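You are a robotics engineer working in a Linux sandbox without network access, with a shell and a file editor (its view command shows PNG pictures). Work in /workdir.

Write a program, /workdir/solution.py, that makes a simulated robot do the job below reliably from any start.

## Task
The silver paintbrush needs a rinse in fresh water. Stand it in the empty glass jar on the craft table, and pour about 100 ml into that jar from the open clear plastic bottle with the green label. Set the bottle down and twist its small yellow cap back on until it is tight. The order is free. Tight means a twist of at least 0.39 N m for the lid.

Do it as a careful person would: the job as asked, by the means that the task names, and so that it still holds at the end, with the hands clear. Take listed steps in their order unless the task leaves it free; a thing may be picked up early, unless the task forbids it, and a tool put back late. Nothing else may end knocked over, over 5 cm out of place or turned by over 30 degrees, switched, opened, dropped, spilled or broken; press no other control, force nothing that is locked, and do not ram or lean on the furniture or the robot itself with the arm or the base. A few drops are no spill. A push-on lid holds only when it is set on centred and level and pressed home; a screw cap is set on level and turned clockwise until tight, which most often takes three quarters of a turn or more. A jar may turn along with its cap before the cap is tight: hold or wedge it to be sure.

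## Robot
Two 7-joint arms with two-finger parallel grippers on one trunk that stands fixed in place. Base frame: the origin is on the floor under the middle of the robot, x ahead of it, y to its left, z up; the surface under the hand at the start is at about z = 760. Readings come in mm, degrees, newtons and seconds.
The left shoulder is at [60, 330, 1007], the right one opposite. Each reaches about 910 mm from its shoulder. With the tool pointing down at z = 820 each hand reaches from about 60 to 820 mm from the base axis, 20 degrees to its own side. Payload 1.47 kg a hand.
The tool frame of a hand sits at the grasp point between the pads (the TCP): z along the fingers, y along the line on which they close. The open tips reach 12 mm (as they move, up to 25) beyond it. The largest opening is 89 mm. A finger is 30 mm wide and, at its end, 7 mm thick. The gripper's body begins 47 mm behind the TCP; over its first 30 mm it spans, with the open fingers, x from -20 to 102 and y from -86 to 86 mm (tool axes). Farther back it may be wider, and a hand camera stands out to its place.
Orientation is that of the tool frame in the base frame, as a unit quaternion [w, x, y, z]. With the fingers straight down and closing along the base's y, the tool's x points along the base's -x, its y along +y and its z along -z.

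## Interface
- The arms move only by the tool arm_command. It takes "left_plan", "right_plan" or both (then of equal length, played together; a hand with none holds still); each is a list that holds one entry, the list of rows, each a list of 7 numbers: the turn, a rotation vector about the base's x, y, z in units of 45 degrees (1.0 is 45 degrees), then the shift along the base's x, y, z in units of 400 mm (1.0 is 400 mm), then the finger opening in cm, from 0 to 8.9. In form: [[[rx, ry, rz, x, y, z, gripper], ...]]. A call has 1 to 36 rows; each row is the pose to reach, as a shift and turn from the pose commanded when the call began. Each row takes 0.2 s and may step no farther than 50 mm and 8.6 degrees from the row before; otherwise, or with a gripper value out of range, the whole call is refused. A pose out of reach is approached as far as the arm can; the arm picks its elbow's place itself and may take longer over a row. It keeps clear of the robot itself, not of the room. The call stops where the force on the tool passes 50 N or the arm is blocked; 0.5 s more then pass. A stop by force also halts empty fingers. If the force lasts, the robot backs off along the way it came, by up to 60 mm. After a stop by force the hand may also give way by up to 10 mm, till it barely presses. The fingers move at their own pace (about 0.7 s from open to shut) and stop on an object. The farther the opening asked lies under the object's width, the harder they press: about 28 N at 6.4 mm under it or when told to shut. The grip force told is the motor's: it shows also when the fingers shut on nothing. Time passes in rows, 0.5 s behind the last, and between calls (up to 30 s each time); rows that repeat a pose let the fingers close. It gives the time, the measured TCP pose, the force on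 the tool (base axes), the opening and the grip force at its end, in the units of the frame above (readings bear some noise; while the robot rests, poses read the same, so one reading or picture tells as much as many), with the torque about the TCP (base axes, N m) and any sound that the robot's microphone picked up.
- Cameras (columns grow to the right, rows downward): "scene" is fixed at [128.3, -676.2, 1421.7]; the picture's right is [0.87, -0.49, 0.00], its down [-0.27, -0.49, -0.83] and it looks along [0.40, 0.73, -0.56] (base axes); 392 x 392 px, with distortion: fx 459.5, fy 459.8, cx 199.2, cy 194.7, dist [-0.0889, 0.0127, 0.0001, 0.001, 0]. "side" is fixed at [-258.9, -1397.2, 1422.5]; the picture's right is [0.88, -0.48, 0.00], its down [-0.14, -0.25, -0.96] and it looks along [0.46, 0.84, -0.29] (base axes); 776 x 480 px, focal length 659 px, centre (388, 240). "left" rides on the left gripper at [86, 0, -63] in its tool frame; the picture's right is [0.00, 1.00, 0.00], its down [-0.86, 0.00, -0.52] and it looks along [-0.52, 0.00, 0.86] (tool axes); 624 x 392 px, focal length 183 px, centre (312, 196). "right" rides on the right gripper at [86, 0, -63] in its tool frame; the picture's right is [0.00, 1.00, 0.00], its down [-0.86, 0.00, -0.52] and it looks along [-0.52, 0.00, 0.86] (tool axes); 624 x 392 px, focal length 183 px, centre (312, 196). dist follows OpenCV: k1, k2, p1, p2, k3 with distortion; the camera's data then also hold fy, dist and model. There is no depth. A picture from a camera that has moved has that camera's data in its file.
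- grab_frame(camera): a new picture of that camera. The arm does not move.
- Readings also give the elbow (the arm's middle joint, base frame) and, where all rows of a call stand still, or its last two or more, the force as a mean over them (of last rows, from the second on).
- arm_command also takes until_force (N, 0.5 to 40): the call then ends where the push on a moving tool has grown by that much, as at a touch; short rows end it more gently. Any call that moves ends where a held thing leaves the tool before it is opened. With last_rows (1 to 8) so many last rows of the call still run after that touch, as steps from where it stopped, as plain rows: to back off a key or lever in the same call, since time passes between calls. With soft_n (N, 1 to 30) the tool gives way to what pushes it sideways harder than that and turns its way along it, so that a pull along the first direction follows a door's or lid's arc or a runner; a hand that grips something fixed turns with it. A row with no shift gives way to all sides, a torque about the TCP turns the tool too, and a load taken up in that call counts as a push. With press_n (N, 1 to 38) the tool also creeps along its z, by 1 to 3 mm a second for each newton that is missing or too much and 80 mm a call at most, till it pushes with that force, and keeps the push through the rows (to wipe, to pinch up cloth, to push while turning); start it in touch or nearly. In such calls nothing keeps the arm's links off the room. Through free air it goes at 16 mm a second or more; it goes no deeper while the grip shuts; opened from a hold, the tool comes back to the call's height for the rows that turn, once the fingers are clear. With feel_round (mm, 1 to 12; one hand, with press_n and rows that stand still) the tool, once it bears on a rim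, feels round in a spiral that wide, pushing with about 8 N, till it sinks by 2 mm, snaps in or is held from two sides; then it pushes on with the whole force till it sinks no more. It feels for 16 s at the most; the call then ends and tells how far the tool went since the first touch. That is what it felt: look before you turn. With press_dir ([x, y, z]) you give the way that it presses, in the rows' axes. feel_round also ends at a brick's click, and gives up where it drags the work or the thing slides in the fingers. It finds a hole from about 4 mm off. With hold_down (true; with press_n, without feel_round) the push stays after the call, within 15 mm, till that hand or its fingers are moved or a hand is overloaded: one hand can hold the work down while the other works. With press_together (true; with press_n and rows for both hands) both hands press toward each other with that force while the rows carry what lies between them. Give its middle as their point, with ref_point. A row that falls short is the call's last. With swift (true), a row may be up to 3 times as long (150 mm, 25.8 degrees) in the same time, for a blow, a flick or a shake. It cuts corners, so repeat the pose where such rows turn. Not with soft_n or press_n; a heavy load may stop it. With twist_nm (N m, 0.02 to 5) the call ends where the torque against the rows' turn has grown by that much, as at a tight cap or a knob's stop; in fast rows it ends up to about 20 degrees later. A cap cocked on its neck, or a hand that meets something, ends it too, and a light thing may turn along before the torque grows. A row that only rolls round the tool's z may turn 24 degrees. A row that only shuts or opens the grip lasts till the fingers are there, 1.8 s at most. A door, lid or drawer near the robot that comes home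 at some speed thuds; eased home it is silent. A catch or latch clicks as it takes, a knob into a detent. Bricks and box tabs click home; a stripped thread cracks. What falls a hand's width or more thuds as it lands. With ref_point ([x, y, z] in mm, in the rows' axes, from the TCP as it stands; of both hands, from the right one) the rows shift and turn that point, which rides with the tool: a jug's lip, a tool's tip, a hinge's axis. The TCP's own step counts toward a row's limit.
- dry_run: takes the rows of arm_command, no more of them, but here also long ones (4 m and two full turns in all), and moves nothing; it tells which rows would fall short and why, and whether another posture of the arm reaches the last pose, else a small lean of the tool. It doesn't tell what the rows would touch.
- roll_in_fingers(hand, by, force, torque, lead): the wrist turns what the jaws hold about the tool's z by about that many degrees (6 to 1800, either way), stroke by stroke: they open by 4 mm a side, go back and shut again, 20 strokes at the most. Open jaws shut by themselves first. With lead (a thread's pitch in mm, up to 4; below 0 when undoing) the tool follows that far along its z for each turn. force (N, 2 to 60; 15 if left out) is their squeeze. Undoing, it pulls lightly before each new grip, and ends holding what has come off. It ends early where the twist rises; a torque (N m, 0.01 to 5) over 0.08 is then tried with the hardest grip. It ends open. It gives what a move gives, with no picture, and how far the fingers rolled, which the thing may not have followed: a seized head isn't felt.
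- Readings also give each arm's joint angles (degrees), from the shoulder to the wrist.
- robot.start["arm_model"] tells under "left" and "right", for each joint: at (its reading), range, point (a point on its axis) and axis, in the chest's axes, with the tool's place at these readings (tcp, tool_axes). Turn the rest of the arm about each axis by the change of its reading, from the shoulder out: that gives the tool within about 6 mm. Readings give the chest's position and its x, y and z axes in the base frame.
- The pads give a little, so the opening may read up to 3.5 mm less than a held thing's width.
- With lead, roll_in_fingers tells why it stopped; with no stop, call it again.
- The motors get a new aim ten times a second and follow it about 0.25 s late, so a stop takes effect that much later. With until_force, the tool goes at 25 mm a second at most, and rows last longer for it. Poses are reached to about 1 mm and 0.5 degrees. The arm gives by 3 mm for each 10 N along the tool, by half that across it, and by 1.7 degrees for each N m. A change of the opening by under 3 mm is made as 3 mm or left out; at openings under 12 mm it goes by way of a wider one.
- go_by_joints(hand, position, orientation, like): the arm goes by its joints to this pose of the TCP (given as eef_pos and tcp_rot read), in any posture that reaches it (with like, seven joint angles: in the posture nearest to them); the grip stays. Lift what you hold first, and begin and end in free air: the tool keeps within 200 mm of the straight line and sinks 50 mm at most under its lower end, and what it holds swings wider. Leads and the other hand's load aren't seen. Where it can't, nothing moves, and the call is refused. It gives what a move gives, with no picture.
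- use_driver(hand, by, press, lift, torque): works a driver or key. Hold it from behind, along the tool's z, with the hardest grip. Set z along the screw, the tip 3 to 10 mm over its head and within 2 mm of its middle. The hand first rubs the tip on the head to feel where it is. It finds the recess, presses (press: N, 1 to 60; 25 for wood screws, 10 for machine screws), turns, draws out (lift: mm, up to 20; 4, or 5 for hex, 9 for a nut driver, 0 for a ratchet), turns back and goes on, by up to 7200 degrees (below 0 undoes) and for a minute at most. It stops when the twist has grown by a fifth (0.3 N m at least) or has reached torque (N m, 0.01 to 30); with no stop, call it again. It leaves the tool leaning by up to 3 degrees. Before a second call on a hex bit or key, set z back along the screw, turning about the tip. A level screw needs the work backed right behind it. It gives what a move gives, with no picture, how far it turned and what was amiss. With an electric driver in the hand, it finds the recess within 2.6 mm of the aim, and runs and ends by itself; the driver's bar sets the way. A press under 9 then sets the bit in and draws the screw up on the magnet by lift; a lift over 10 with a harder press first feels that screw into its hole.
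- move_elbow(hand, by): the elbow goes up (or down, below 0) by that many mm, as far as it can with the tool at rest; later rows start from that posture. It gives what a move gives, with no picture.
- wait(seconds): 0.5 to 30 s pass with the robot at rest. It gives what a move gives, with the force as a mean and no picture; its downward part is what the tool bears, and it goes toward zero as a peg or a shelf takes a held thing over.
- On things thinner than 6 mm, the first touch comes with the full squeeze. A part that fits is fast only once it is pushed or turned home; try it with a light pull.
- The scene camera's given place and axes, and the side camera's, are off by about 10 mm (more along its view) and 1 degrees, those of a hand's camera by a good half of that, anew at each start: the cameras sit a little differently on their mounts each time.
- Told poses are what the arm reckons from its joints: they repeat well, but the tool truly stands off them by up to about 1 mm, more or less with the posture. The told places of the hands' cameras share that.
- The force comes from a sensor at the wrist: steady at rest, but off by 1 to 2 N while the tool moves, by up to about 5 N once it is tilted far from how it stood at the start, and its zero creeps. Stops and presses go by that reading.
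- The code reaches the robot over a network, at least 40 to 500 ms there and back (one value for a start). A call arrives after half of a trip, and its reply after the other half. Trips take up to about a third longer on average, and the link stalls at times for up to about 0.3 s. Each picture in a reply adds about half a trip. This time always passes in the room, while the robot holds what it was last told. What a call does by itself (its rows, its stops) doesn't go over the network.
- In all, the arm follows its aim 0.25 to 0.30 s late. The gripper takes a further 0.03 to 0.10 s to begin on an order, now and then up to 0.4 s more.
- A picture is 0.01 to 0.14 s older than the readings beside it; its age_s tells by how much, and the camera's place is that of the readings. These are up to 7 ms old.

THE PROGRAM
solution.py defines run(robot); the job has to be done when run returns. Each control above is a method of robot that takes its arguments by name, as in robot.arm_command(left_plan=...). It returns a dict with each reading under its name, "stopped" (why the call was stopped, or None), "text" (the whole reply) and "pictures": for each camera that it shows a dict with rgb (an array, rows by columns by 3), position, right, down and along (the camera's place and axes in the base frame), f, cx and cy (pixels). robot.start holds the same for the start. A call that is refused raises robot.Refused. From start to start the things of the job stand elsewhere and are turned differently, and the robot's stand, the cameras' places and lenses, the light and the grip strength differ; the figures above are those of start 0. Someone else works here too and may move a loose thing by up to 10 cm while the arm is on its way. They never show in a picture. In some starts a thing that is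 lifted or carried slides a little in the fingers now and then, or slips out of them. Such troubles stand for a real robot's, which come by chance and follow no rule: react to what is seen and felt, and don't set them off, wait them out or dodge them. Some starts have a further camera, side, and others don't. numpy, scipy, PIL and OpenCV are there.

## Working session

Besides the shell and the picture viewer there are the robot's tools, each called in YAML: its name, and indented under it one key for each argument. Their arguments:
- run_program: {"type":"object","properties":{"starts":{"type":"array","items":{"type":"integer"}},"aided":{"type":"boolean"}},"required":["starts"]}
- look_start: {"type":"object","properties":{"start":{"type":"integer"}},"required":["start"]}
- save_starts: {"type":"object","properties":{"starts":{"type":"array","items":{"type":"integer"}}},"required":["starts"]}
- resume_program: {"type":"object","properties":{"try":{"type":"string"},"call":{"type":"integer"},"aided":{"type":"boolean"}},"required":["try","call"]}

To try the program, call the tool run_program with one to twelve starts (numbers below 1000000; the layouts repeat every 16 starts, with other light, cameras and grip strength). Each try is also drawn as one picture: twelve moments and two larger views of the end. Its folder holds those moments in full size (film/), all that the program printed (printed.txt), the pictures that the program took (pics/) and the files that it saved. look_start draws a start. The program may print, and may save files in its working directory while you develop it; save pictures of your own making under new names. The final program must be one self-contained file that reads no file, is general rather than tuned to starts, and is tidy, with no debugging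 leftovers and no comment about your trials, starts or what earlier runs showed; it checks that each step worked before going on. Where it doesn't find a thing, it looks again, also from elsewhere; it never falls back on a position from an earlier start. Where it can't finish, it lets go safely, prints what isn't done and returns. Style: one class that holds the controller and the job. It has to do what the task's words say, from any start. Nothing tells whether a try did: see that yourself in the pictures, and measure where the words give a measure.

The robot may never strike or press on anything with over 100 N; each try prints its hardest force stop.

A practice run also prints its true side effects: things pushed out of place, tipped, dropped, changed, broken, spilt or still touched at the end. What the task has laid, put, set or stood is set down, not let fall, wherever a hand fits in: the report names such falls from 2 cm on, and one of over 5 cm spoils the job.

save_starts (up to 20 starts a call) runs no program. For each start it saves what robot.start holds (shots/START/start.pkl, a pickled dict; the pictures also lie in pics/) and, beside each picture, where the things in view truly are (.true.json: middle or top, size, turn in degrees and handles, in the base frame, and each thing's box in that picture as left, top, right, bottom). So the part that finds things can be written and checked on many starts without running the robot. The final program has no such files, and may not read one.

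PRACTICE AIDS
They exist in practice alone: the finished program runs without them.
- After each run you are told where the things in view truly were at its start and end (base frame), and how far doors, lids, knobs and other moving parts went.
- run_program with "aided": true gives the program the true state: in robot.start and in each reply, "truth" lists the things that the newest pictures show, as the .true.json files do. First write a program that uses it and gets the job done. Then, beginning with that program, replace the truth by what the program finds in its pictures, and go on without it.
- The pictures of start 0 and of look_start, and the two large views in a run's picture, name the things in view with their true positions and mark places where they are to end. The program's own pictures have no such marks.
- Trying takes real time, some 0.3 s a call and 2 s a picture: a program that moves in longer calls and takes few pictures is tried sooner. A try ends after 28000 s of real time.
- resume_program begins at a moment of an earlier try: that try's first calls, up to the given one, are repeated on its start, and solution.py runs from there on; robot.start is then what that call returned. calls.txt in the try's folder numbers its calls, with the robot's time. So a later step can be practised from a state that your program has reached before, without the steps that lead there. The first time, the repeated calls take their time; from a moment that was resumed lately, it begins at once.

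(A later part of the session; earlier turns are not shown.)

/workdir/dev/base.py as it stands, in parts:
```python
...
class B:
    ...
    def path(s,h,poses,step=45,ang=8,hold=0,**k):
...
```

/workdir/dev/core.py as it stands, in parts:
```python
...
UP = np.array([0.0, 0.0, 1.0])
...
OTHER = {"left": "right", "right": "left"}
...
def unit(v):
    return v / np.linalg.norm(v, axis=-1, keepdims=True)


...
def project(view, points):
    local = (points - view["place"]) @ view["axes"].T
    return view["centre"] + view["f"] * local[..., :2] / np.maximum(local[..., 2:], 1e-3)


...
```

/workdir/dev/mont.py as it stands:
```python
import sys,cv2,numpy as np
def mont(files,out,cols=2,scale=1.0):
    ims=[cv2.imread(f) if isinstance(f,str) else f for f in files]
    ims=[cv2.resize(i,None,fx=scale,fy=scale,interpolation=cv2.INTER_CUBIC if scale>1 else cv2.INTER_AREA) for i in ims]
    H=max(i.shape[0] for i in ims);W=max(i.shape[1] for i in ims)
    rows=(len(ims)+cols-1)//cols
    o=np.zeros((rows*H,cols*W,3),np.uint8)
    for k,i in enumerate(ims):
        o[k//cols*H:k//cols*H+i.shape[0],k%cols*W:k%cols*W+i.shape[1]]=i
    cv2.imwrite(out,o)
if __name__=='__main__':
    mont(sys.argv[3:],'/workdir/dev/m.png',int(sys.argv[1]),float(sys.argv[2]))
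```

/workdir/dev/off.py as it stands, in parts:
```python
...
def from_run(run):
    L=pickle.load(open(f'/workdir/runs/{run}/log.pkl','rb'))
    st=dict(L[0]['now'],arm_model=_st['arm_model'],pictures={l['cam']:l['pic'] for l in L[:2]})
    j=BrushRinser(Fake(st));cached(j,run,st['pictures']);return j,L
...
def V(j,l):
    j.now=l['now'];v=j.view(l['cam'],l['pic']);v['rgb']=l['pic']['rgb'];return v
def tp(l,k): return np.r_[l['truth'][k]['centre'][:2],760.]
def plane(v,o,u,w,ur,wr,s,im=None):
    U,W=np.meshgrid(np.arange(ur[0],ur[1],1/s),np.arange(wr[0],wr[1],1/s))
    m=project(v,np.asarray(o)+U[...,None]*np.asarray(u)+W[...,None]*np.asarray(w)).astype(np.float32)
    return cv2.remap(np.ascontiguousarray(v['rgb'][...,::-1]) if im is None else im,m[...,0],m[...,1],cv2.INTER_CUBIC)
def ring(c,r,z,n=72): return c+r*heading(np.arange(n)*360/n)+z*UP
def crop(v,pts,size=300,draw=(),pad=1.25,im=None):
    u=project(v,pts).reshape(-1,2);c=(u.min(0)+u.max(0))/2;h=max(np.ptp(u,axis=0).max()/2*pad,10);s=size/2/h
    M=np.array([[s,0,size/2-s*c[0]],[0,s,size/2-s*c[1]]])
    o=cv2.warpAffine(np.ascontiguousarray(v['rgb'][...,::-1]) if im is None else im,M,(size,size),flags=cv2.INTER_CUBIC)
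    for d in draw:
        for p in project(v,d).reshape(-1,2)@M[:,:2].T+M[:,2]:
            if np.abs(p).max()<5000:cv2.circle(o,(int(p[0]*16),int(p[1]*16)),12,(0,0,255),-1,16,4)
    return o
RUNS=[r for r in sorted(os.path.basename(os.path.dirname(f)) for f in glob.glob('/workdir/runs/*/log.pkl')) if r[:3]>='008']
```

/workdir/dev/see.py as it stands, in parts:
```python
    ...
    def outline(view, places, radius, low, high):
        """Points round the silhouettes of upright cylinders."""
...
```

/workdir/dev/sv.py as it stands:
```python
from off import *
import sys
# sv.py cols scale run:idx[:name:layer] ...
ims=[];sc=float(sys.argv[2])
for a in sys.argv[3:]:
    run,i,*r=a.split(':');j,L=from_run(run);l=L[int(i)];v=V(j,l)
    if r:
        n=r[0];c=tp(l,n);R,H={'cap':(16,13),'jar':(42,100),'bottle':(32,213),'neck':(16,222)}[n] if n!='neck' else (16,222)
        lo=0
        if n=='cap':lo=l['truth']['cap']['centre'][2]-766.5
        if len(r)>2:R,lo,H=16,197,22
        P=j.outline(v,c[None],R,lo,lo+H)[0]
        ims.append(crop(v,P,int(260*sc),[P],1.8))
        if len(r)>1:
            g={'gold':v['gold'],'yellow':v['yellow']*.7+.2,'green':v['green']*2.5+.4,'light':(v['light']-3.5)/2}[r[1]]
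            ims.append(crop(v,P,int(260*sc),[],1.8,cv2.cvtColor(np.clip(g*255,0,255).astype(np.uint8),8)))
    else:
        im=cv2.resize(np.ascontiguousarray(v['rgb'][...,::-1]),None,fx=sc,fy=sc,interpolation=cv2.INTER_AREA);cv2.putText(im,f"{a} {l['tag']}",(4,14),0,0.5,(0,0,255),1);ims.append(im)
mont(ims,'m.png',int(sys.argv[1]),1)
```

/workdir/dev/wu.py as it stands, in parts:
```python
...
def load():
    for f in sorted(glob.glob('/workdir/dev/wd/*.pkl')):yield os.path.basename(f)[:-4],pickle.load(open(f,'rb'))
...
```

run_program:
  starts: [27,36,37,38,39,40,41,42,43,44]
  aided: true

```text
start 27: the program ran to its end; ended at 430 s after 220 calls; force stops 0; side effects: none; picture: runs/018_start27/film.png
truly, at the start (base frame, mm): round paintbrush middle [676.0, -2.0, 777.0], turned 90.0 degrees; rinse jar top [321.0, 46.0, 765.0], turned -3.0 degrees; water bottle middle [550.0, -83.0, 866.0], turned 16.0 degrees; rinsing jar middle [321.0, 46.0, 810.0], turned -3.0 degrees; lid middle [400.0, 120.0, 766.0], turned -90.0 degrees
truly, at the end (base frame, mm): round paintbrush middle [322.0, -38.0, 852.0], turned 21.0 degrees; rinse jar top [344.0, -32.0, 765.0], turned -2.0 degrees; water bottle middle [548.0, -82.0, 866.0], turned 14.0 degrees; rinsing jar middle [344.0, -32.0, 810.0], turned -2.0 degrees; lid middle [548.0, -82.0, 970.0], turned 8.0 degrees
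! pour 27 50.1 the jar is not where it was ['watch_jar', 'confirm']
weighed 112 drift -10 seen 95
poured 95 t 430.2 calls 220 looks 57

start 36: the program ran to its end; ended at 360 s after 182 calls; force stops 0; side effects: none; picture: runs/018_start36/film.png
truly, at the start (base frame, mm): round paintbrush middle [676.0, -52.0, 777.0], turned 90.0 degrees; rinse jar top [306.0, -317.0, 765.0], turned 71.0 degrees; water bottle middle [379.0, -12.0, 866.0], turned -51.0 degrees; rinsing jar middle [306.0, -317.0, 810.0], turned 71.0 degrees; lid middle [400.0, 70.0, 766.0], turned -90.0 degrees; rust paint pan middle [594.0, 180.0, 774.0], turned -60.0 degrees; sepia paint pan middle [621.0, 133.0, 774.0], turned -60.0 degrees; ochre paint pan middle [567.0, 228.0, 773.0], turned -60.0 degrees; black paint pan middle [648.0, 85.0, 774.0], turned -60.0 degrees; balloon card middle [646.0, -38.0, 760.0], turned -90.0 degrees; white paint pan middle [676.0, 37.0, 774.0], turned -60.0 degrees; violet paint pan middle [631.0, 201.0, 774.0], turned -60.0 degrees; navy paint pan middle [658.0, 153.0, 774.0], turned -60.0 degrees; cobalt paint pan middle [604.0, 249.0, 773.0], turned -60.0 degrees; indigo paint pan middle [685.0, 106.0, 774.0], turned -60.0 degrees; watercolour box middle [673.0, 162.0, 770.0], turned -60.0 degrees
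truly, at the end (base frame, mm): round paintbrush middle [308.0, -339.0, 852.0], turned 100.0 degrees; rinse jar top [306.0, -316.0, 765.0], turned 71.0 degrees; water bottle middle [379.0, -12.0, 866.0], turned -50.0 degrees; rinsing jar middle [306.0, -316.0, 810.0], turned 71.0 degrees
weighed 102 drift 10 seen 105
poured 105 t 359.9 calls 182 looks 48

start 37: the program ran to its end; ended at 513 s after 241 calls; force stops 0; side effects: none; picture: runs/018_start37/film.png
truly, at the start (base frame, mm): round paintbrush middle [626.0, -52.0, 777.0], turned 90.0 degrees; rinse jar top [357.0, -420.0, 765.0], turned -53.0 degrees; water bottle middle [231.0, 78.0, 866.0], turned -74.0 degrees; rinsing jar middle [357.0, -420.0, 810.0], turned -53.0 degrees; lid middle [350.0, 70.0, 766.0], turned -90.0 degrees; sepia paint pan middle [571.0, 133.0, 774.0], turned -60.0 degrees; black paint pan middle [598.0, 85.0, 774.0], turned -60.0 degrees; rust paint pan middle [544.0, 180.0, 774.0], turned -60.0 degrees; balloon card middle [596.0, -38.0, 760.0], turned -90.0 degrees; white paint pan middle [626.0, 37.0, 774.0], turned -60.0 degrees; ochre paint pan middle [517.0, 228.0, 773.0], turned -60.0 degrees; navy paint pan middle [608.0, 153.0, 774.0], turned -60.0 degrees; indigo paint pan middle [635.0, 106.0, 774.0], turned -60.0 degrees; violet paint pan middle [581.0, 201.0, 774.0], turned -60.0 degrees; watercolour box middle [623.0, 162.0, 770.0], turned -60.0 degrees; purple paint pan middle [662.0, 58.0, 774.0], turned -60.0 degrees
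truly, at the end (base frame, mm): round paintbrush middle [295.0, -520.0, 852.0], turned 60.0 degrees; rinse jar top [306.0, -499.0, 765.0], turned -53.0 degrees; water bottle middle [228.0, 79.0, 866.0], turned -73.0 degrees; rinsing jar middle [306.0, -499.0, 810.0], turned -53.0 degrees; lid middle [228.0, 79.0, 970.0], turned -2.0 degrees; sponge middle [515.0, 420.0, 776.0]; happy birthday stamp middle [525.0, -520.0, 774.0], turned -86.0 degrees
truly, parts that move: stamp press lid turns from 0 (shut) to 178 (open) degrees: -0.2 at the start, -0.2 to -0.2 on the way, -0.2 at the end
! pour 42 73.2 the jar is not where it was ['watch_jar', 'confirm']
weighed 102 drift -10 seen 111
poured 111 t 513.2 calls 241 looks 61

start 38: the program ran to its end; ended at 443 s after 225 calls; force stops 0; side effects: none; picture: runs/018_start38/film.png
truly, at the start (base frame, mm): round paintbrush middle [626.0, -52.0, 777.0], turned 90.0 degrees; rinse jar top [264.0, -340.0, 765.0], turned 90.0 degrees; water bottle middle [263.0, 13.0, 866.0], turned -48.0 degrees; rinsing jar middle [264.0, -340.0, 810.0], turned 90.0 degrees; lid middle [350.0, 70.0, 766.0], turned -90.0 degrees; sepia paint pan middle [571.0, 133.0, 774.0], turned -60.0 degrees; rust paint pan middle [544.0, 180.0, 774.0], turned -60.0 degrees; black paint pan middle [598.0, 85.0, 774.0], turned -60.0 degrees; ochre paint pan middle [517.0, 228.0, 773.0], turned -60.0 degrees; white paint pan middle [626.0, 37.0, 774.0], turned -60.0 degrees; balloon card middle [596.0, -38.0, 760.0], turned -90.0 degrees; navy paint pan middle [608.0, 153.0, 774.0], turned -60.0 degrees; violet paint pan middle [581.0, 201.0, 774.0], turned -60.0 degrees; indigo paint pan middle [635.0, 106.0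, 774.0], turned -60.0 degrees; cobalt paint pan middle [554.0, 249.0, 773.0], turned -60.0 degrees; watercolour box middle [623.0, 162.0, 770.0], turned -60.0 degrees
truly, at the end (base frame, mm): round paintbrush middle [246.0, -354.0, 851.0], turned 38.0 degrees; rinse jar top [264.0, -340.0, 765.0], turned 90.0 degrees; water bottle middle [262.0, 14.0, 866.0], turned -48.0 degrees; rinsing jar middle [264.0, -340.0, 810.0], turned 90.0 degrees; sponge middle [515.0, 420.0, 776.0]; happy birthday stamp middle [525.0, -520.0, 774.0], turned -86.0 degrees; lid middle [262.0, 14.0, 970.0], turned 1.0 degrees
weighed 71 drift 10 seen 111
! stand_brush 181 347.1 the brush is not where it was ['take', 'confirm']
poured 111 t 443.4 calls 225 looks 59

start 39: the program ran to its end; ended at 533 s after 260 calls; force stops 0; side effects: none; picture: runs/018_start39/film.png
truly, at the start (base frame, mm): round paintbrush middle [676.0, -2.0, 777.0], turned 90.0 degrees; rinse jar top [350.0, -198.0, 765.0], turned 133.0 degrees; water bottle middle [424.0, -17.0, 866.0], turned 94.0 degrees; rinsing jar middle [350.0, -198.0, 810.0], turned 133.0 degrees; lid middle [400.0, 120.0, 766.0], turned -90.0 degrees
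truly, at the end (base frame, mm): round paintbrush middle [335.0, -302.0, 852.0], turned 82.0 degrees; rinse jar top [341.0, -279.0, 765.0], turned 128.0 degrees; water bottle middle [433.0, -14.0, 866.0], turned 90.0 degrees; rinsing jar middle [341.0, -279.0, 810.0], turned 128.0 degrees
! pour 27 50.3 the jar is not where it was ['watch_jar', 'confirm']
weighed 92 drift -10 seen 92
! close_bottle 156 302.3 the bottle is not where it was ['seat_cap', 'confirm']
poured 92 t 533.0 calls 260 looks 64

start 40: the program ran to its end; ended at 379 s after 201 calls; force stops 0; side effects: none; picture: runs/018_start40/film.png
truly, at the start (base frame, mm): round paintbrush middle [626.0, 49.0, 777.0], turned 90.0 degrees; rinse jar top [359.0, -322.0, 765.0], turned 80.0 degrees; water bottle middle [396.0, 290.0, 866.0], turned -25.0 degrees; rinsing jar middle [359.0, -322.0, 810.0], turned 80.0 degrees; lid middle [350.0, 170.0, 766.0], turned -90.0 degrees; rust paint pan middle [544.0, 280.0, 774.0], turned -60.0 degrees; ochre paint pan middle [517.0, 328.0, 773.0], turned -60.0 degrees; sepia paint pan middle [571.0, 233.0, 774.0], turned -60.0 degrees
truly, at the end (base frame, mm): round paintbrush middle [356.0, -343.0, 852.0], turned 79.0 degrees; rinse jar top [360.0, -320.0, 765.0], turned 80.0 degrees; water bottle middle [392.0, 300.0, 866.0], turned -29.0 degrees; rinsing jar middle [360.0, -320.0, 810.0], turned 80.0 degrees; lid middle [392.0, 300.0, 970.0], turned 4.0 degrees; happy birthday stamp middle [525.0, -420.0, 774.0], turned -86.0 degrees; sponge middle [515.0, 520.0, 776.0]; ochre paint pan middle [517.0, 328.0, 773.0], turned -60.0 degrees
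weighed 82 drift 0 seen 104
poured 104 t 378.7 calls 201 looks 57

start 41: the program ran to its end; ended at 420 s after 189 calls; force stops 0; side effects: none; picture: runs/018_start41/film.png
truly, at the start (base frame, mm): round paintbrush middle [626.0, 48.0, 777.0], turned 90.0 degrees; rinse jar top [257.0, -64.0, 765.0], turned -158.0 degrees; water bottle middle [555.0, -40.0, 866.0], turned 97.0 degrees; rinsing jar middle [257.0, -64.0, 810.0], turned -158.0 degrees; lid middle [350.0, 170.0, 766.0], turned -90.0 degrees; sepia paint pan middle [571.0, 233.0, 774.0], turned -60.0 degrees; rust paint pan middle [544.0, 280.0, 774.0], turned -60.0 degrees; black paint pan middle [598.0, 185.0, 774.0], turned -60.0 degrees; ochre paint pan middle [517.0, 328.0, 773.0], turned -60.0 degrees; balloon card middle [596.0, 62.0, 760.0], turned -90.0 degrees; white paint pan middle [626.0, 137.0, 774.0], turned -60.0 degrees; navy paint pan middle [608.0, 253.0, 774.0], turned -60.0 degrees; violet paint pan middle [581.0, 301.0, 774.0], turned -60.0 degrees; indigo paint pan middle [635.0, 206.0, 774.0], turned -60.0 degrees; cobalt paint pan middle [554.0, 349.0, 773.0], turned -60.0 degrees; watercolour box middle [623.0, 262.0, 770.0], turned -60.0 degrees
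truly, at the end (base frame, mm): round paintbrush middle [240.0, -79.0, 852.0], turned 42.0 degrees; rinse jar top [257.0, -64.0, 765.0], turned -158.0 degrees; water bottle middle [555.0, -42.0, 866.0], turned 98.0 degrees; rinsing jar middle [257.0, -64.0, 810.0], turned -158.0 degrees; happy birthday stamp middle [525.0, -420.0, 774.0], turned -86.0 degrees; sponge middle [515.0, 520.0, 776.0]; ochre paint pan middle [517.0, 328.0, 773.0], turned -60.0 degrees
weighed 71 drift -10 seen 91
poured 91 t 419.6 calls 189 looks 50

start 42: the program ran to its end; ended at 365 s after 188 calls; force stops 0; side effects: none; picture: runs/018_start42/film.png
truly, at the start (base frame, mm): round paintbrush middle [626.0, 48.0, 777.0], turned 90.0 degrees; rinse jar top [367.0, -314.0, 765.0], turned 159.0 degrees; water bottle middle [241.0, -31.0, 866.0], turned 141.0 degrees; rinsing jar middle [367.0, -314.0, 810.0], turned 159.0 degrees; lid middle [350.0, 170.0, 766.0], turned -90.0 degrees; happy birthday stamp middle [525.0, -420.0, 774.0], turned -86.0 degrees; blank card middle [595.0, -285.0, 762.0], turned -92.0 degrees; thank you stamp middle [585.0, -425.0, 774.0], turned -96.0 degrees; sepia paint pan middle [571.0, 233.0, 774.0], turned -60.0 degrees; black paint pan middle [598.0, 185.0, 774.0], turned -60.0 degrees; pink craft mat middle [605.0, -394.0, 761.0], turned -90.0 degrees; rust paint pan middle [544.0, 280.0, 774.0], turned -60.0 degrees; balloon card middle [596.0, 62.0, 760.0], turned -90.0 degrees; white paint pan middle [626.0, 137.0, 774.0], turned -60.0 degrees; ochre paint pan middle [517.0, 328.0, 773.0], turned -60.0 degrees
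truly, at the end (base frame, mm): round paintbrush middle [345.0, -322.0, 852.0], turned 19.0 degrees; rinse jar top [367.0, -314.0, 765.0], turned 159.0 degrees; water bottle middle [241.0, -31.0, 866.0], turned 137.0 degrees; rinsing jar middle [367.0, -314.0, 810.0], turned 159.0 degrees; happy birthday stamp middle [525.0, -420.0, 774.0], turned -86.0 degrees; lid middle [241.0, -31.0, 970.0], turned -1.0 degrees; sponge middle [515.0, 520.0, 776.0]; ochre paint pan middle [517.0, 328.0, 773.0], turned -60.0 degrees
truly, parts that move: stamp press lid turns from 0 (shut) to 178 (open) degrees: -0.2 at the start, -0.2 to -0.2 on the way, -0.2 at the end
weighed 122 drift 10 seen 101
poured 101 t 364.7 calls 188 looks 51

start 43: the program ran to its end; ended at 672 s after 314 calls; force stops 0; side effects: none; picture: runs/018_start43/film.png
truly, at the start (base frame, mm): round paintbrush middle [676.0, -2.0, 777.0], turned 90.0 degrees; rinse jar top [321.0, 46.0, 765.0], turned -3.0 degrees; water bottle middle [550.0, -83.0, 866.0], turned 16.0 degrees; rinsing jar middle [321.0, 46.0, 810.0], turned -3.0 degrees; lid middle [400.0, 120.0, 766.0], turned -90.0 degrees
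truly, at the end (base frame, mm): round paintbrush middle [676.0, -2.0, 777.0], turned 90.0 degrees; rinse jar top [321.0, 46.0, 765.0], turned -3.0 degrees; water bottle middle [550.0, -82.0, 866.0], turned 16.0 degrees; rinsing jar middle [321.0, 46.0, 810.0], turned -3.0 degrees
weighed 10 drift 10 seen 91
! stand_brush 165 383.1 the brush is not where it was ['take', 'confirm']
! stand_brush 203 449.5 the brush is not where it was ['take', 'confirm']
! stand_brush 241 525.1 the brush is not where it was ['take', 'confirm']
! stand_brush 279 603.8 the brush is not where it was ['take', 'confirm']
! stand_brush 314 671.2 the brush is nowhere to be seen ['find']
Not done: standing the brush in the jar (the brush is nowhere to be seen).
poured 91 t 671.2 calls 314 looks 67

start 44: the program ran to its end; ended at 356 s after 194 calls; force stops 0; side effects: none; picture: runs/018_start44/film.png
truly, at the start (base frame, mm): round paintbrush middle [676.0, 48.0, 777.0], turned 90.0 degrees; rinse jar top [430.0, -322.0, 765.0], turned 2.0 degrees; water bottle middle [521.0, -70.0, 866.0], turned 153.0 degrees; rinsing jar middle [430.0, -322.0, 810.0], turned 2.0 degrees
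truly, at the end (base frame, mm): round paintbrush middle [436.0, -345.0, 852.0], turned 99.0 degrees; rinse jar top [430.0, -322.0, 765.0], turned 2.0 degrees; water bottle middle [521.0, -70.0, 866.0], turned 152.0 degrees; rinsing jar middle [430.0, -322.0, 810.0], turned 2.0 degrees; lid middle [521.0, -70.0, 970.0], turned 8.0 degrees
weighed 71 drift 0 seen 104
poured 104 t 356.2 calls 194 looks 52
```

```bash
cd /workdir/runs; r=018_start43; grep -E 'water|weighed' $r/out.txt | tr '\n' ' ' | cut -c1-900; echo;  awk '/STEP stand_brush/{f=1} f' $r/out.txt | grep -E 'LOOK|fit|^!|==' | head -40 | cut -c1-170; cat ../dev/wu.py
```

```text
     water 0      water 0      water 0      water 0      water 0      water 0      water 0      water 0      water 0      water 0      water 0      water 189.8      water 91.0 weighed 10 drift 10 seen 91 

== STEP stand_brush 321.0
   LOOK 33 left survey<find
     fit brush [654.8 101.3 762. ] [-51.   85.6   8.7] [57.6]
   LOOK 34 right survey<find
     fit brush [618.8 353.7 762. ] [ 41.3 -90.6   8.7] [53.7]
   LOOK 35 left survey<find
     fit brush [658.4  95.8 762. ] [-55.   83.1   8.7] [57.9]
   LOOK 36 right survey<find
     fit brush [620.5 361.6 762. ] [ 39.4 -91.5   8.7] [67.1]
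   LOOK 37 left survey<find
     fit brush [653.5  90.5 762. ] [-53.1  84.3   8.7] [55.2]
   LOOK 38 right survey<find
     fit brush [692.3 148.3 762. ] [-60.8  78.9   8.7] [75.]
   LOOK 39 left confirm<take
     fit brush [754.5 253.4 762. ] [-53.8  83.8   8.7] [58.9]
! stand_brush 165 383.1 the brush is not where it was ['take', 'confirm']
== STEP stand_brush 394.3
   LOOK 40 left survey<find
     fit brush [650.6  92.  762. ] [-50.1  86.1   8.7] [55.]
   LOOK 41 left survey<find
     fit brush [539.4 302.7 762. ] [ 43.8 -89.5   8.7] [56.4]
   LOOK 42 left survey<find
     fit brush [659.9  94.9 762. ] [-55.4  82.8   8.7] [57.3]
   LOOK 43 right survey<find
     fit brush [658.2 111.4 762. ] [-59.1  80.2   8.7] [56.4]
   LOOK 44 right survey<find
     fit brush [659.8 383.3 762. ] [ 38.9 -91.7   8.7] [68.9]
   LOOK 45 right survey<find
     fit brush [690.5 146.7 762. ] [-58.6  80.6   8.7] [75.4]
   LOOK 46 left confirm<take
     fit brush [757.5 248.  762. ] [-53.8  83.8   8.7] [57.7]
! stand_brush 203 449.5 the brush is not where it was ['take', 'confirm']
== STEP stand_brush 462.4
   LOOK 47 left survey<find
     fit brush [656.6  91.1 762. ] [-50.1  86.1   8.7] [55.1]
   LOOK 48 left survey<find
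     fit brush [542.1 300.9 762. ] [ 41.8 -90.4   8.7] [55.2]
   LOOK 49 left survey<find
     fit brush [659.1  97.5 762. ] [-56.6  82.    8.7] [57.4]
   LOOK 50 right survey<find
from off import *
import sys
def unroll(D,v,layer='d',az=np.arange(-80,81,1.),hs=np.arange(-4,50,0.25)):
    toward=v['place']-D['jar'];arc=heading(np.degrees(np.arctan2(toward[1],toward[0]))+az)
    wall=D['jar']+JAR_RADIUS*arc+hs[:,None,None]*UP
    im=v['light']-D['before']['light'] if layer=='d' else v['light']
    return sample(im,project(v,wall))
def load():
    for f in sorted(glob.glob('/workdir/dev/wd/*.pkl')):yield os.path.basename(f)[:-4],pickle.load(open(f,'rb'))
if __name__=='__main__':
    ims=[]
    for n,D in load():
        u=unroll(D,D['views'][int(sys.argv[1])])[::-1];im=cv2.cvtColor(np.clip(110+u*350,0,255).astype(np.uint8),8)
        im=cv2.resize(im,(240,260));cv2.putText(im,n,(2,12),0,0.45,(0,0,255),1)
        for h in range(0,50,5):cv2.line(im,(0,int((50-h)*260/54)),(6 if h%10 else 14,int((50-h)*260/54)),(0,255,255))
        ims.append(im)
    mont(ims,'m.png',5,1)
```

```bash
cd /workdir/dev; grep -E 'LOOK' ../runs/018_start43/out.txt | head -24 | tr '\n' ';'; python sv.py 2 1 018_start43:6 018_start43:17 018_start43:18 018_start43:19 018_start43:33 018_start43:34
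```

```text
   LOOK 2 left survey<find;   LOOK 3 right confirm<take;   LOOK 4 right confirm<take;   LOOK 5 right bottle_has_slid<bring;   LOOK 6 right bottle_has_slid<bring;   LOOK 7 left confirm<watch_jar;   LOOK 8 left confirm<watch_jar;   LOOK 9 right bottle_has_slid<bring;   LOOK 10 left confirm<dose;   LOOK 11 left gauge<dose;   LOOK 12 left gauge<dose;   LOOK 13 left gauge<dose;   LOOK 14 left gauge<dose;   LOOK 15 left gauge<dose;   LOOK 16 left gauge<dose;   LOOK 17 left gauge<dose;   LOOK 18 left gauge<dose;   LOOK 19 left gauge<dose;   LOOK 20 left gauge<dose;   LOOK 21 left gauge<dose;   LOOK 22 left gauge<dose;   LOOK 23 left gauge<dose;   LOOK 24 left dose<pour;   LOOK 25 right withdraw<withdraw_all;
```

View /workdir/dev/m.png

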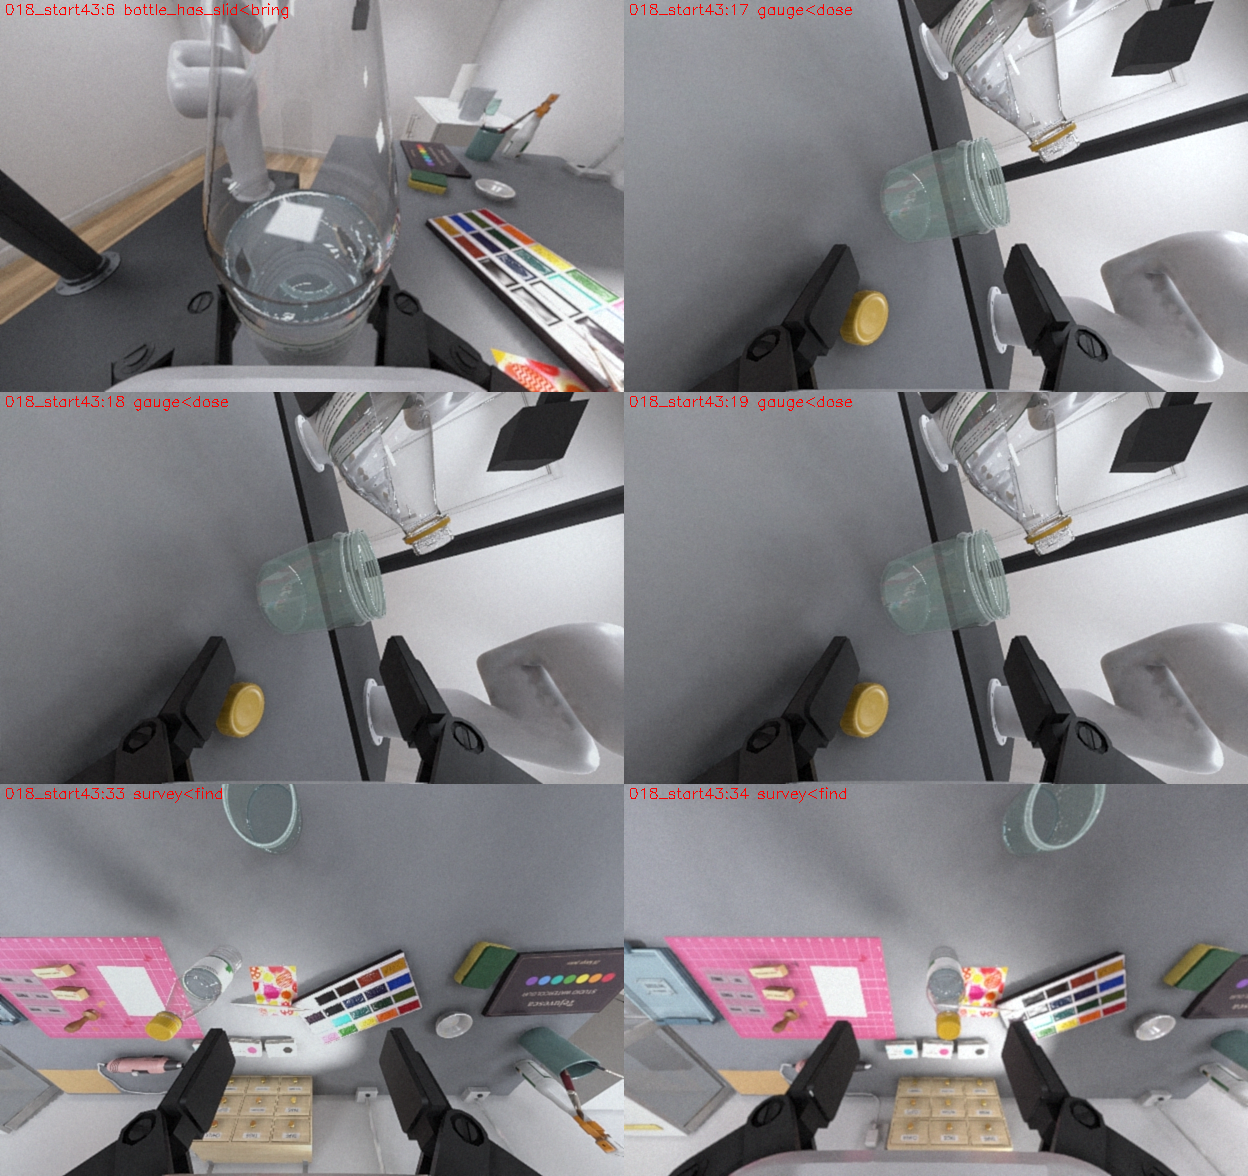

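```bash
cd /workdir/dev; cat > z1.py <<'E'
from off import *
import sys
j,L=from_run('018_start43');ims=[]
t=tp(L[10],'jar')
for i in (10,21,22,23,24):
    v=V(j,L[i]);P=j.outline(v,t[None],42,0,100)[0];ims.append(crop(v,P,400,[],1.6))
b=np.array(L[33]['truth']['brush']['centre']);P=np.array([b+[0,110,14],b-[0,110,14]])
for i in (33,34,35,38):
    v=V(j,L[i]);ims.append(crop(v,P,400,[],1.4))
mont(ims,'m.png',3,1)
E
python z1.py; grep -A3 -E 'LOOK (19|2[0-3]) ' ../runs/018_start43/out.txt | cut -c1-150
```

```text
   LOOK 19 left gauge<dose
     fit jar [317.4  45.8] [75.] err [-3.6 -0.2]
     water 0
61 arm r 125.5 [351.0, -84.5, 874.8] F [0.0, 0.4, -4.3] w 58.5  
--
   LOOK 20 left gauge<dose
     fit jar [317.   44.9] [70.] err [-4.  -1.1]
     water 0
63 arm r 128.7 [351.1, -85.4, 877.0] F [-0.1, 0.1, -4.0] w 58.5  
--
   LOOK 21 left gauge<dose
     fit jar [317.8  46.2] [68.] err [-3.2  0.2]
     water 0
65 arm r 131.8 [351.6, -86.1, 879.0] F [0.1, 0.4, -3.6] w 58.5  
--
   LOOK 22 left gauge<dose
     fit jar [317.5  44.1] [68.] err [-3.5 -1.9]
     water 189.8
67 arm r 136.3 [350.5, -81.4, 866.9] F [0.2, 0.4, -3.4] w 58.5  
--
   LOOK 23 left gauge<dose
     fit jar [316.1  44.9] [79.] err [-4.9 -1.1]
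     water 91.0
69 arm r 139.0 [345.6, -65.2, 882.8] F [0.3, 0.2, -3.1] w 58.5  
```

View /workdir/dev/m.png

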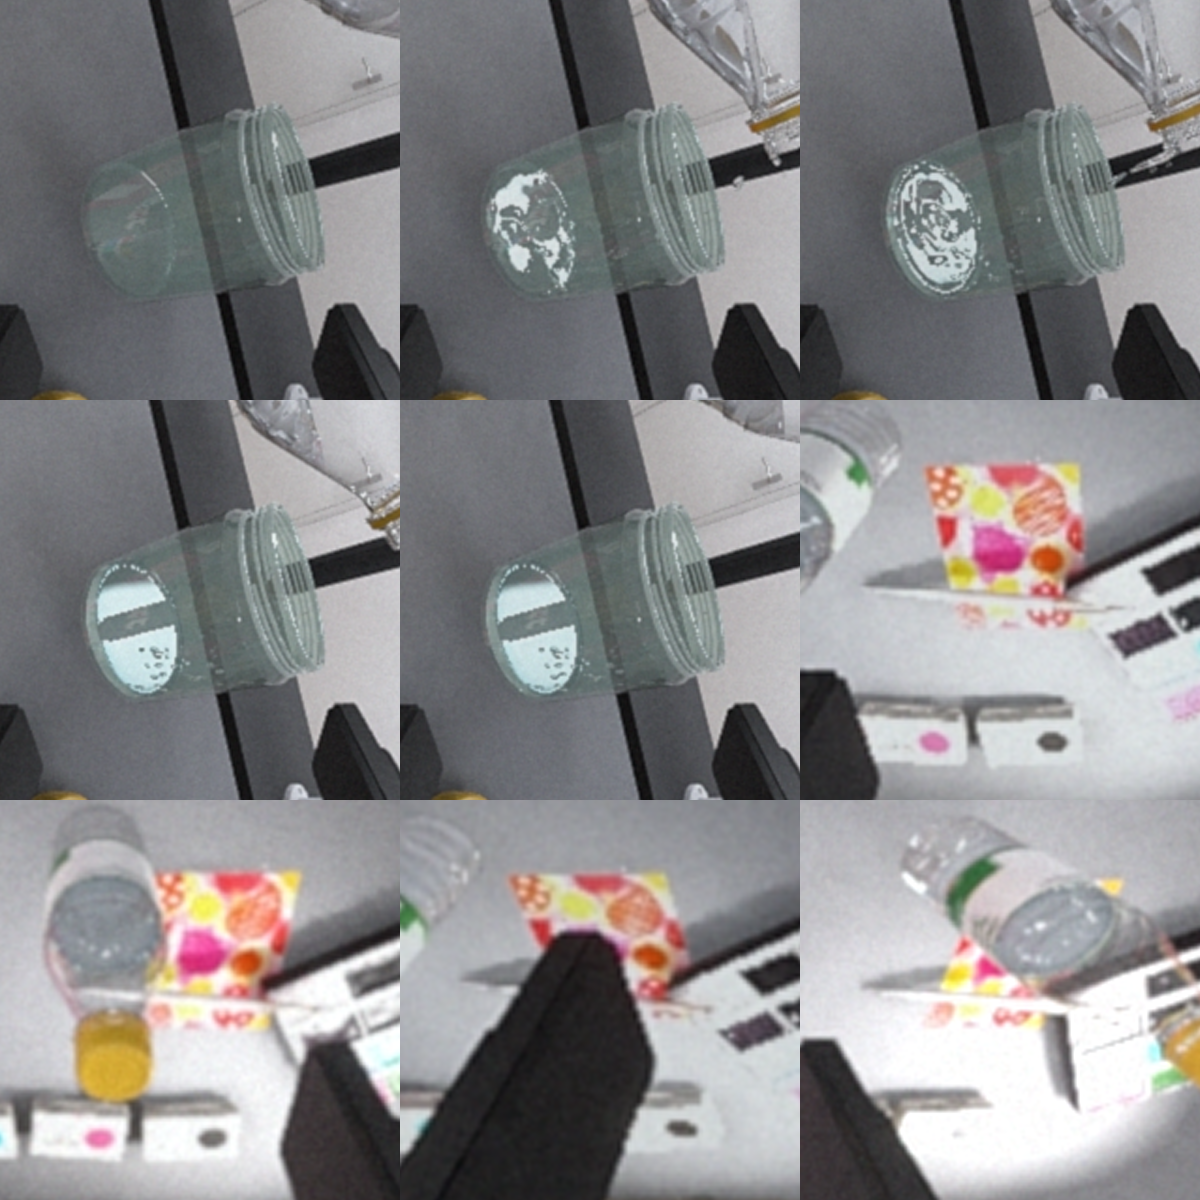

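```bash
cd /workdir/dev; cat wd.py; cat wv.py; ls wd; du -sh wd
```

```text
# extract unrolled wall data for all pours
from off import *
out={}
for run in [r for r in RUNS if r[:3]>='015']:
    j,L=from_run(run)
    B=[i for i,l in enumerate(L) if l['tag']=='confirm<dose']
    if not B:continue
    b=B[-1];G=[i for i,l in enumerate(L) if l['tag'] in('gauge<dose','dose<pour') and i>b]
    c=L[G[0]]['at']['jar'];vb=V(j,L[b]);keep=lambda v:{k:v[k] for k in('place','axes','f','centre','light','rgb')}
    out[run]=dict(jar=c,before=keep(vb),views=[keep(V(j,L[g])) for g in G[max(0,len(G)-17):]],t=[L[g]['now']['t'] for g in G[max(0,len(G)-17):]])
    pickle.dump(out[run],open(f'wd/{run}.pkl','wb'));del out[run]
from off import *
import sys
# wv.py run:k1,k2.. (indices into gauge list, negative ok)
ims=[]
for a in sys.argv[1:]:
    run,ks=a.split(':');j,L=from_run(run)
    G=[i for i,l in enumerate(L) if l['tag']=='gauge<dose'];b=[i for i,l in enumerate(L) if l['tag']=='confirm<dose'][-1];G=[g for g in G if g>b]
    vb=V(j,L[b]);c=L[G[0]]['at']['jar'];P=np.r_[ring(c,42,0),ring(c,42,70)]
    top=[crop(vb,P,250,[],1.1)];low=[crop(vb,P,250,[ring(c,39.5,4.3,36),ring(c,39.5,24.3,36)],1.1)]
    for k in ks.split(','):
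        v=V(j,L[G[int(k)]]);top.append(crop(v,P,250,[],1.1));d=v['light']-vb['light']
        low.append(crop(v,P,250,[],1.1,cv2.cvtColor(np.clip(128+d*300,0,255).astype(np.uint8),8)))
    ims+=top+low
mont(ims,'m.png',len(top),1)
015_start0.pkl
015_start5.pkl
016_start0.pkl
016_start18.pkl
016_start19.pkl
016_start20.pkl
016_start23.pkl
016_start24.pkl
016_start9.pkl
017_start22.pkl
017_start25.pkl
017_start26.pkl
017_start27.pkl
017_start28.pkl
017_start29.pkl
017_start30.pkl
017_start31.pkl
017_start33.pkl
017_start34.pkl
559M	wd
```

```bash
cd /workdir/dev; rm -r wd; mkdir wd; cat > wd.py <<'E'
# extract cropped pour data
from off import *
for run in [r for r in RUNS if r[:3]>='015']:
    if os.path.exists(f'wd/{run}.pkl'):continue
    j,L=from_run(run)
    B=[i for i,l in enumerate(L) if l['tag']=='confirm<dose']
    if not B:continue
    b=B[-1];G=[i for i,l in enumerate(L) if l['tag'] in('gauge<dose','dose<pour') and i>b]
    if not G:continue
    c=L[G[0]]['at']['jar'];vb=V(j,L[b]);u=project(vb,np.r_[ring(c,55,-10),ring(c,55,110)]);lo=np.maximum(u.min(0).astype(int)-4,0);hi=u.max(0).astype(int)+4
    def keep(v):
        o={k:v[k] for k in('place','axes','f')};o['centre']=v['centre']-lo
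        for k in('light','rgb','green','yellow'):o[k]=v[k][lo[1]:hi[1],lo[0]:hi[0]].copy()
        return o
    hand=OTHER[L[b]['cam']]
    pickle.dump(dict(jar=c,true=tp(L[b],'jar') if 'jar' in L[b]['truth'] else c,before=keep(vb),views=[keep(V(j,L[g])) for g in G],t=[L[g]['now']['t'] for g in G],F=[L[g]['now'][hand+'_wrist_force'][2] for g in G]),open(f'wd/{run}.pkl','wb'))
E
python wd.py; du -sh wd; cat > wf.py <<'E'
from off import *
from wu import load
import sys
ims=[]
for n,D in load():
    v=D['views'][int(sys.argv[1])];c=D['jar'];t=v['place']-c;right=unit(np.cross(UP,t));up=unit(np.cross(t,right))
    d=cv2.cvtColor(np.clip(110+(v['light']-D['before']['light'])*300,0,255).astype(np.uint8),8)
    im=plane(v,c+20*UP,right,-up,(-50,50),(-55,45),2.1,d);el=np.degrees(np.arcsin((t[2]-20)/np.linalg.norm(t)))
    cv2.putText(im,f"{n[1:3]}_{n[9:]} {np.linalg.norm(t):.0f} {el:.0f}",(2,12),0,0.45,(0,0,255),1);ims.append(im)
mont(ims,'m.png',6,1)
E
python wf.py -1
```

```text
266M	wd
```

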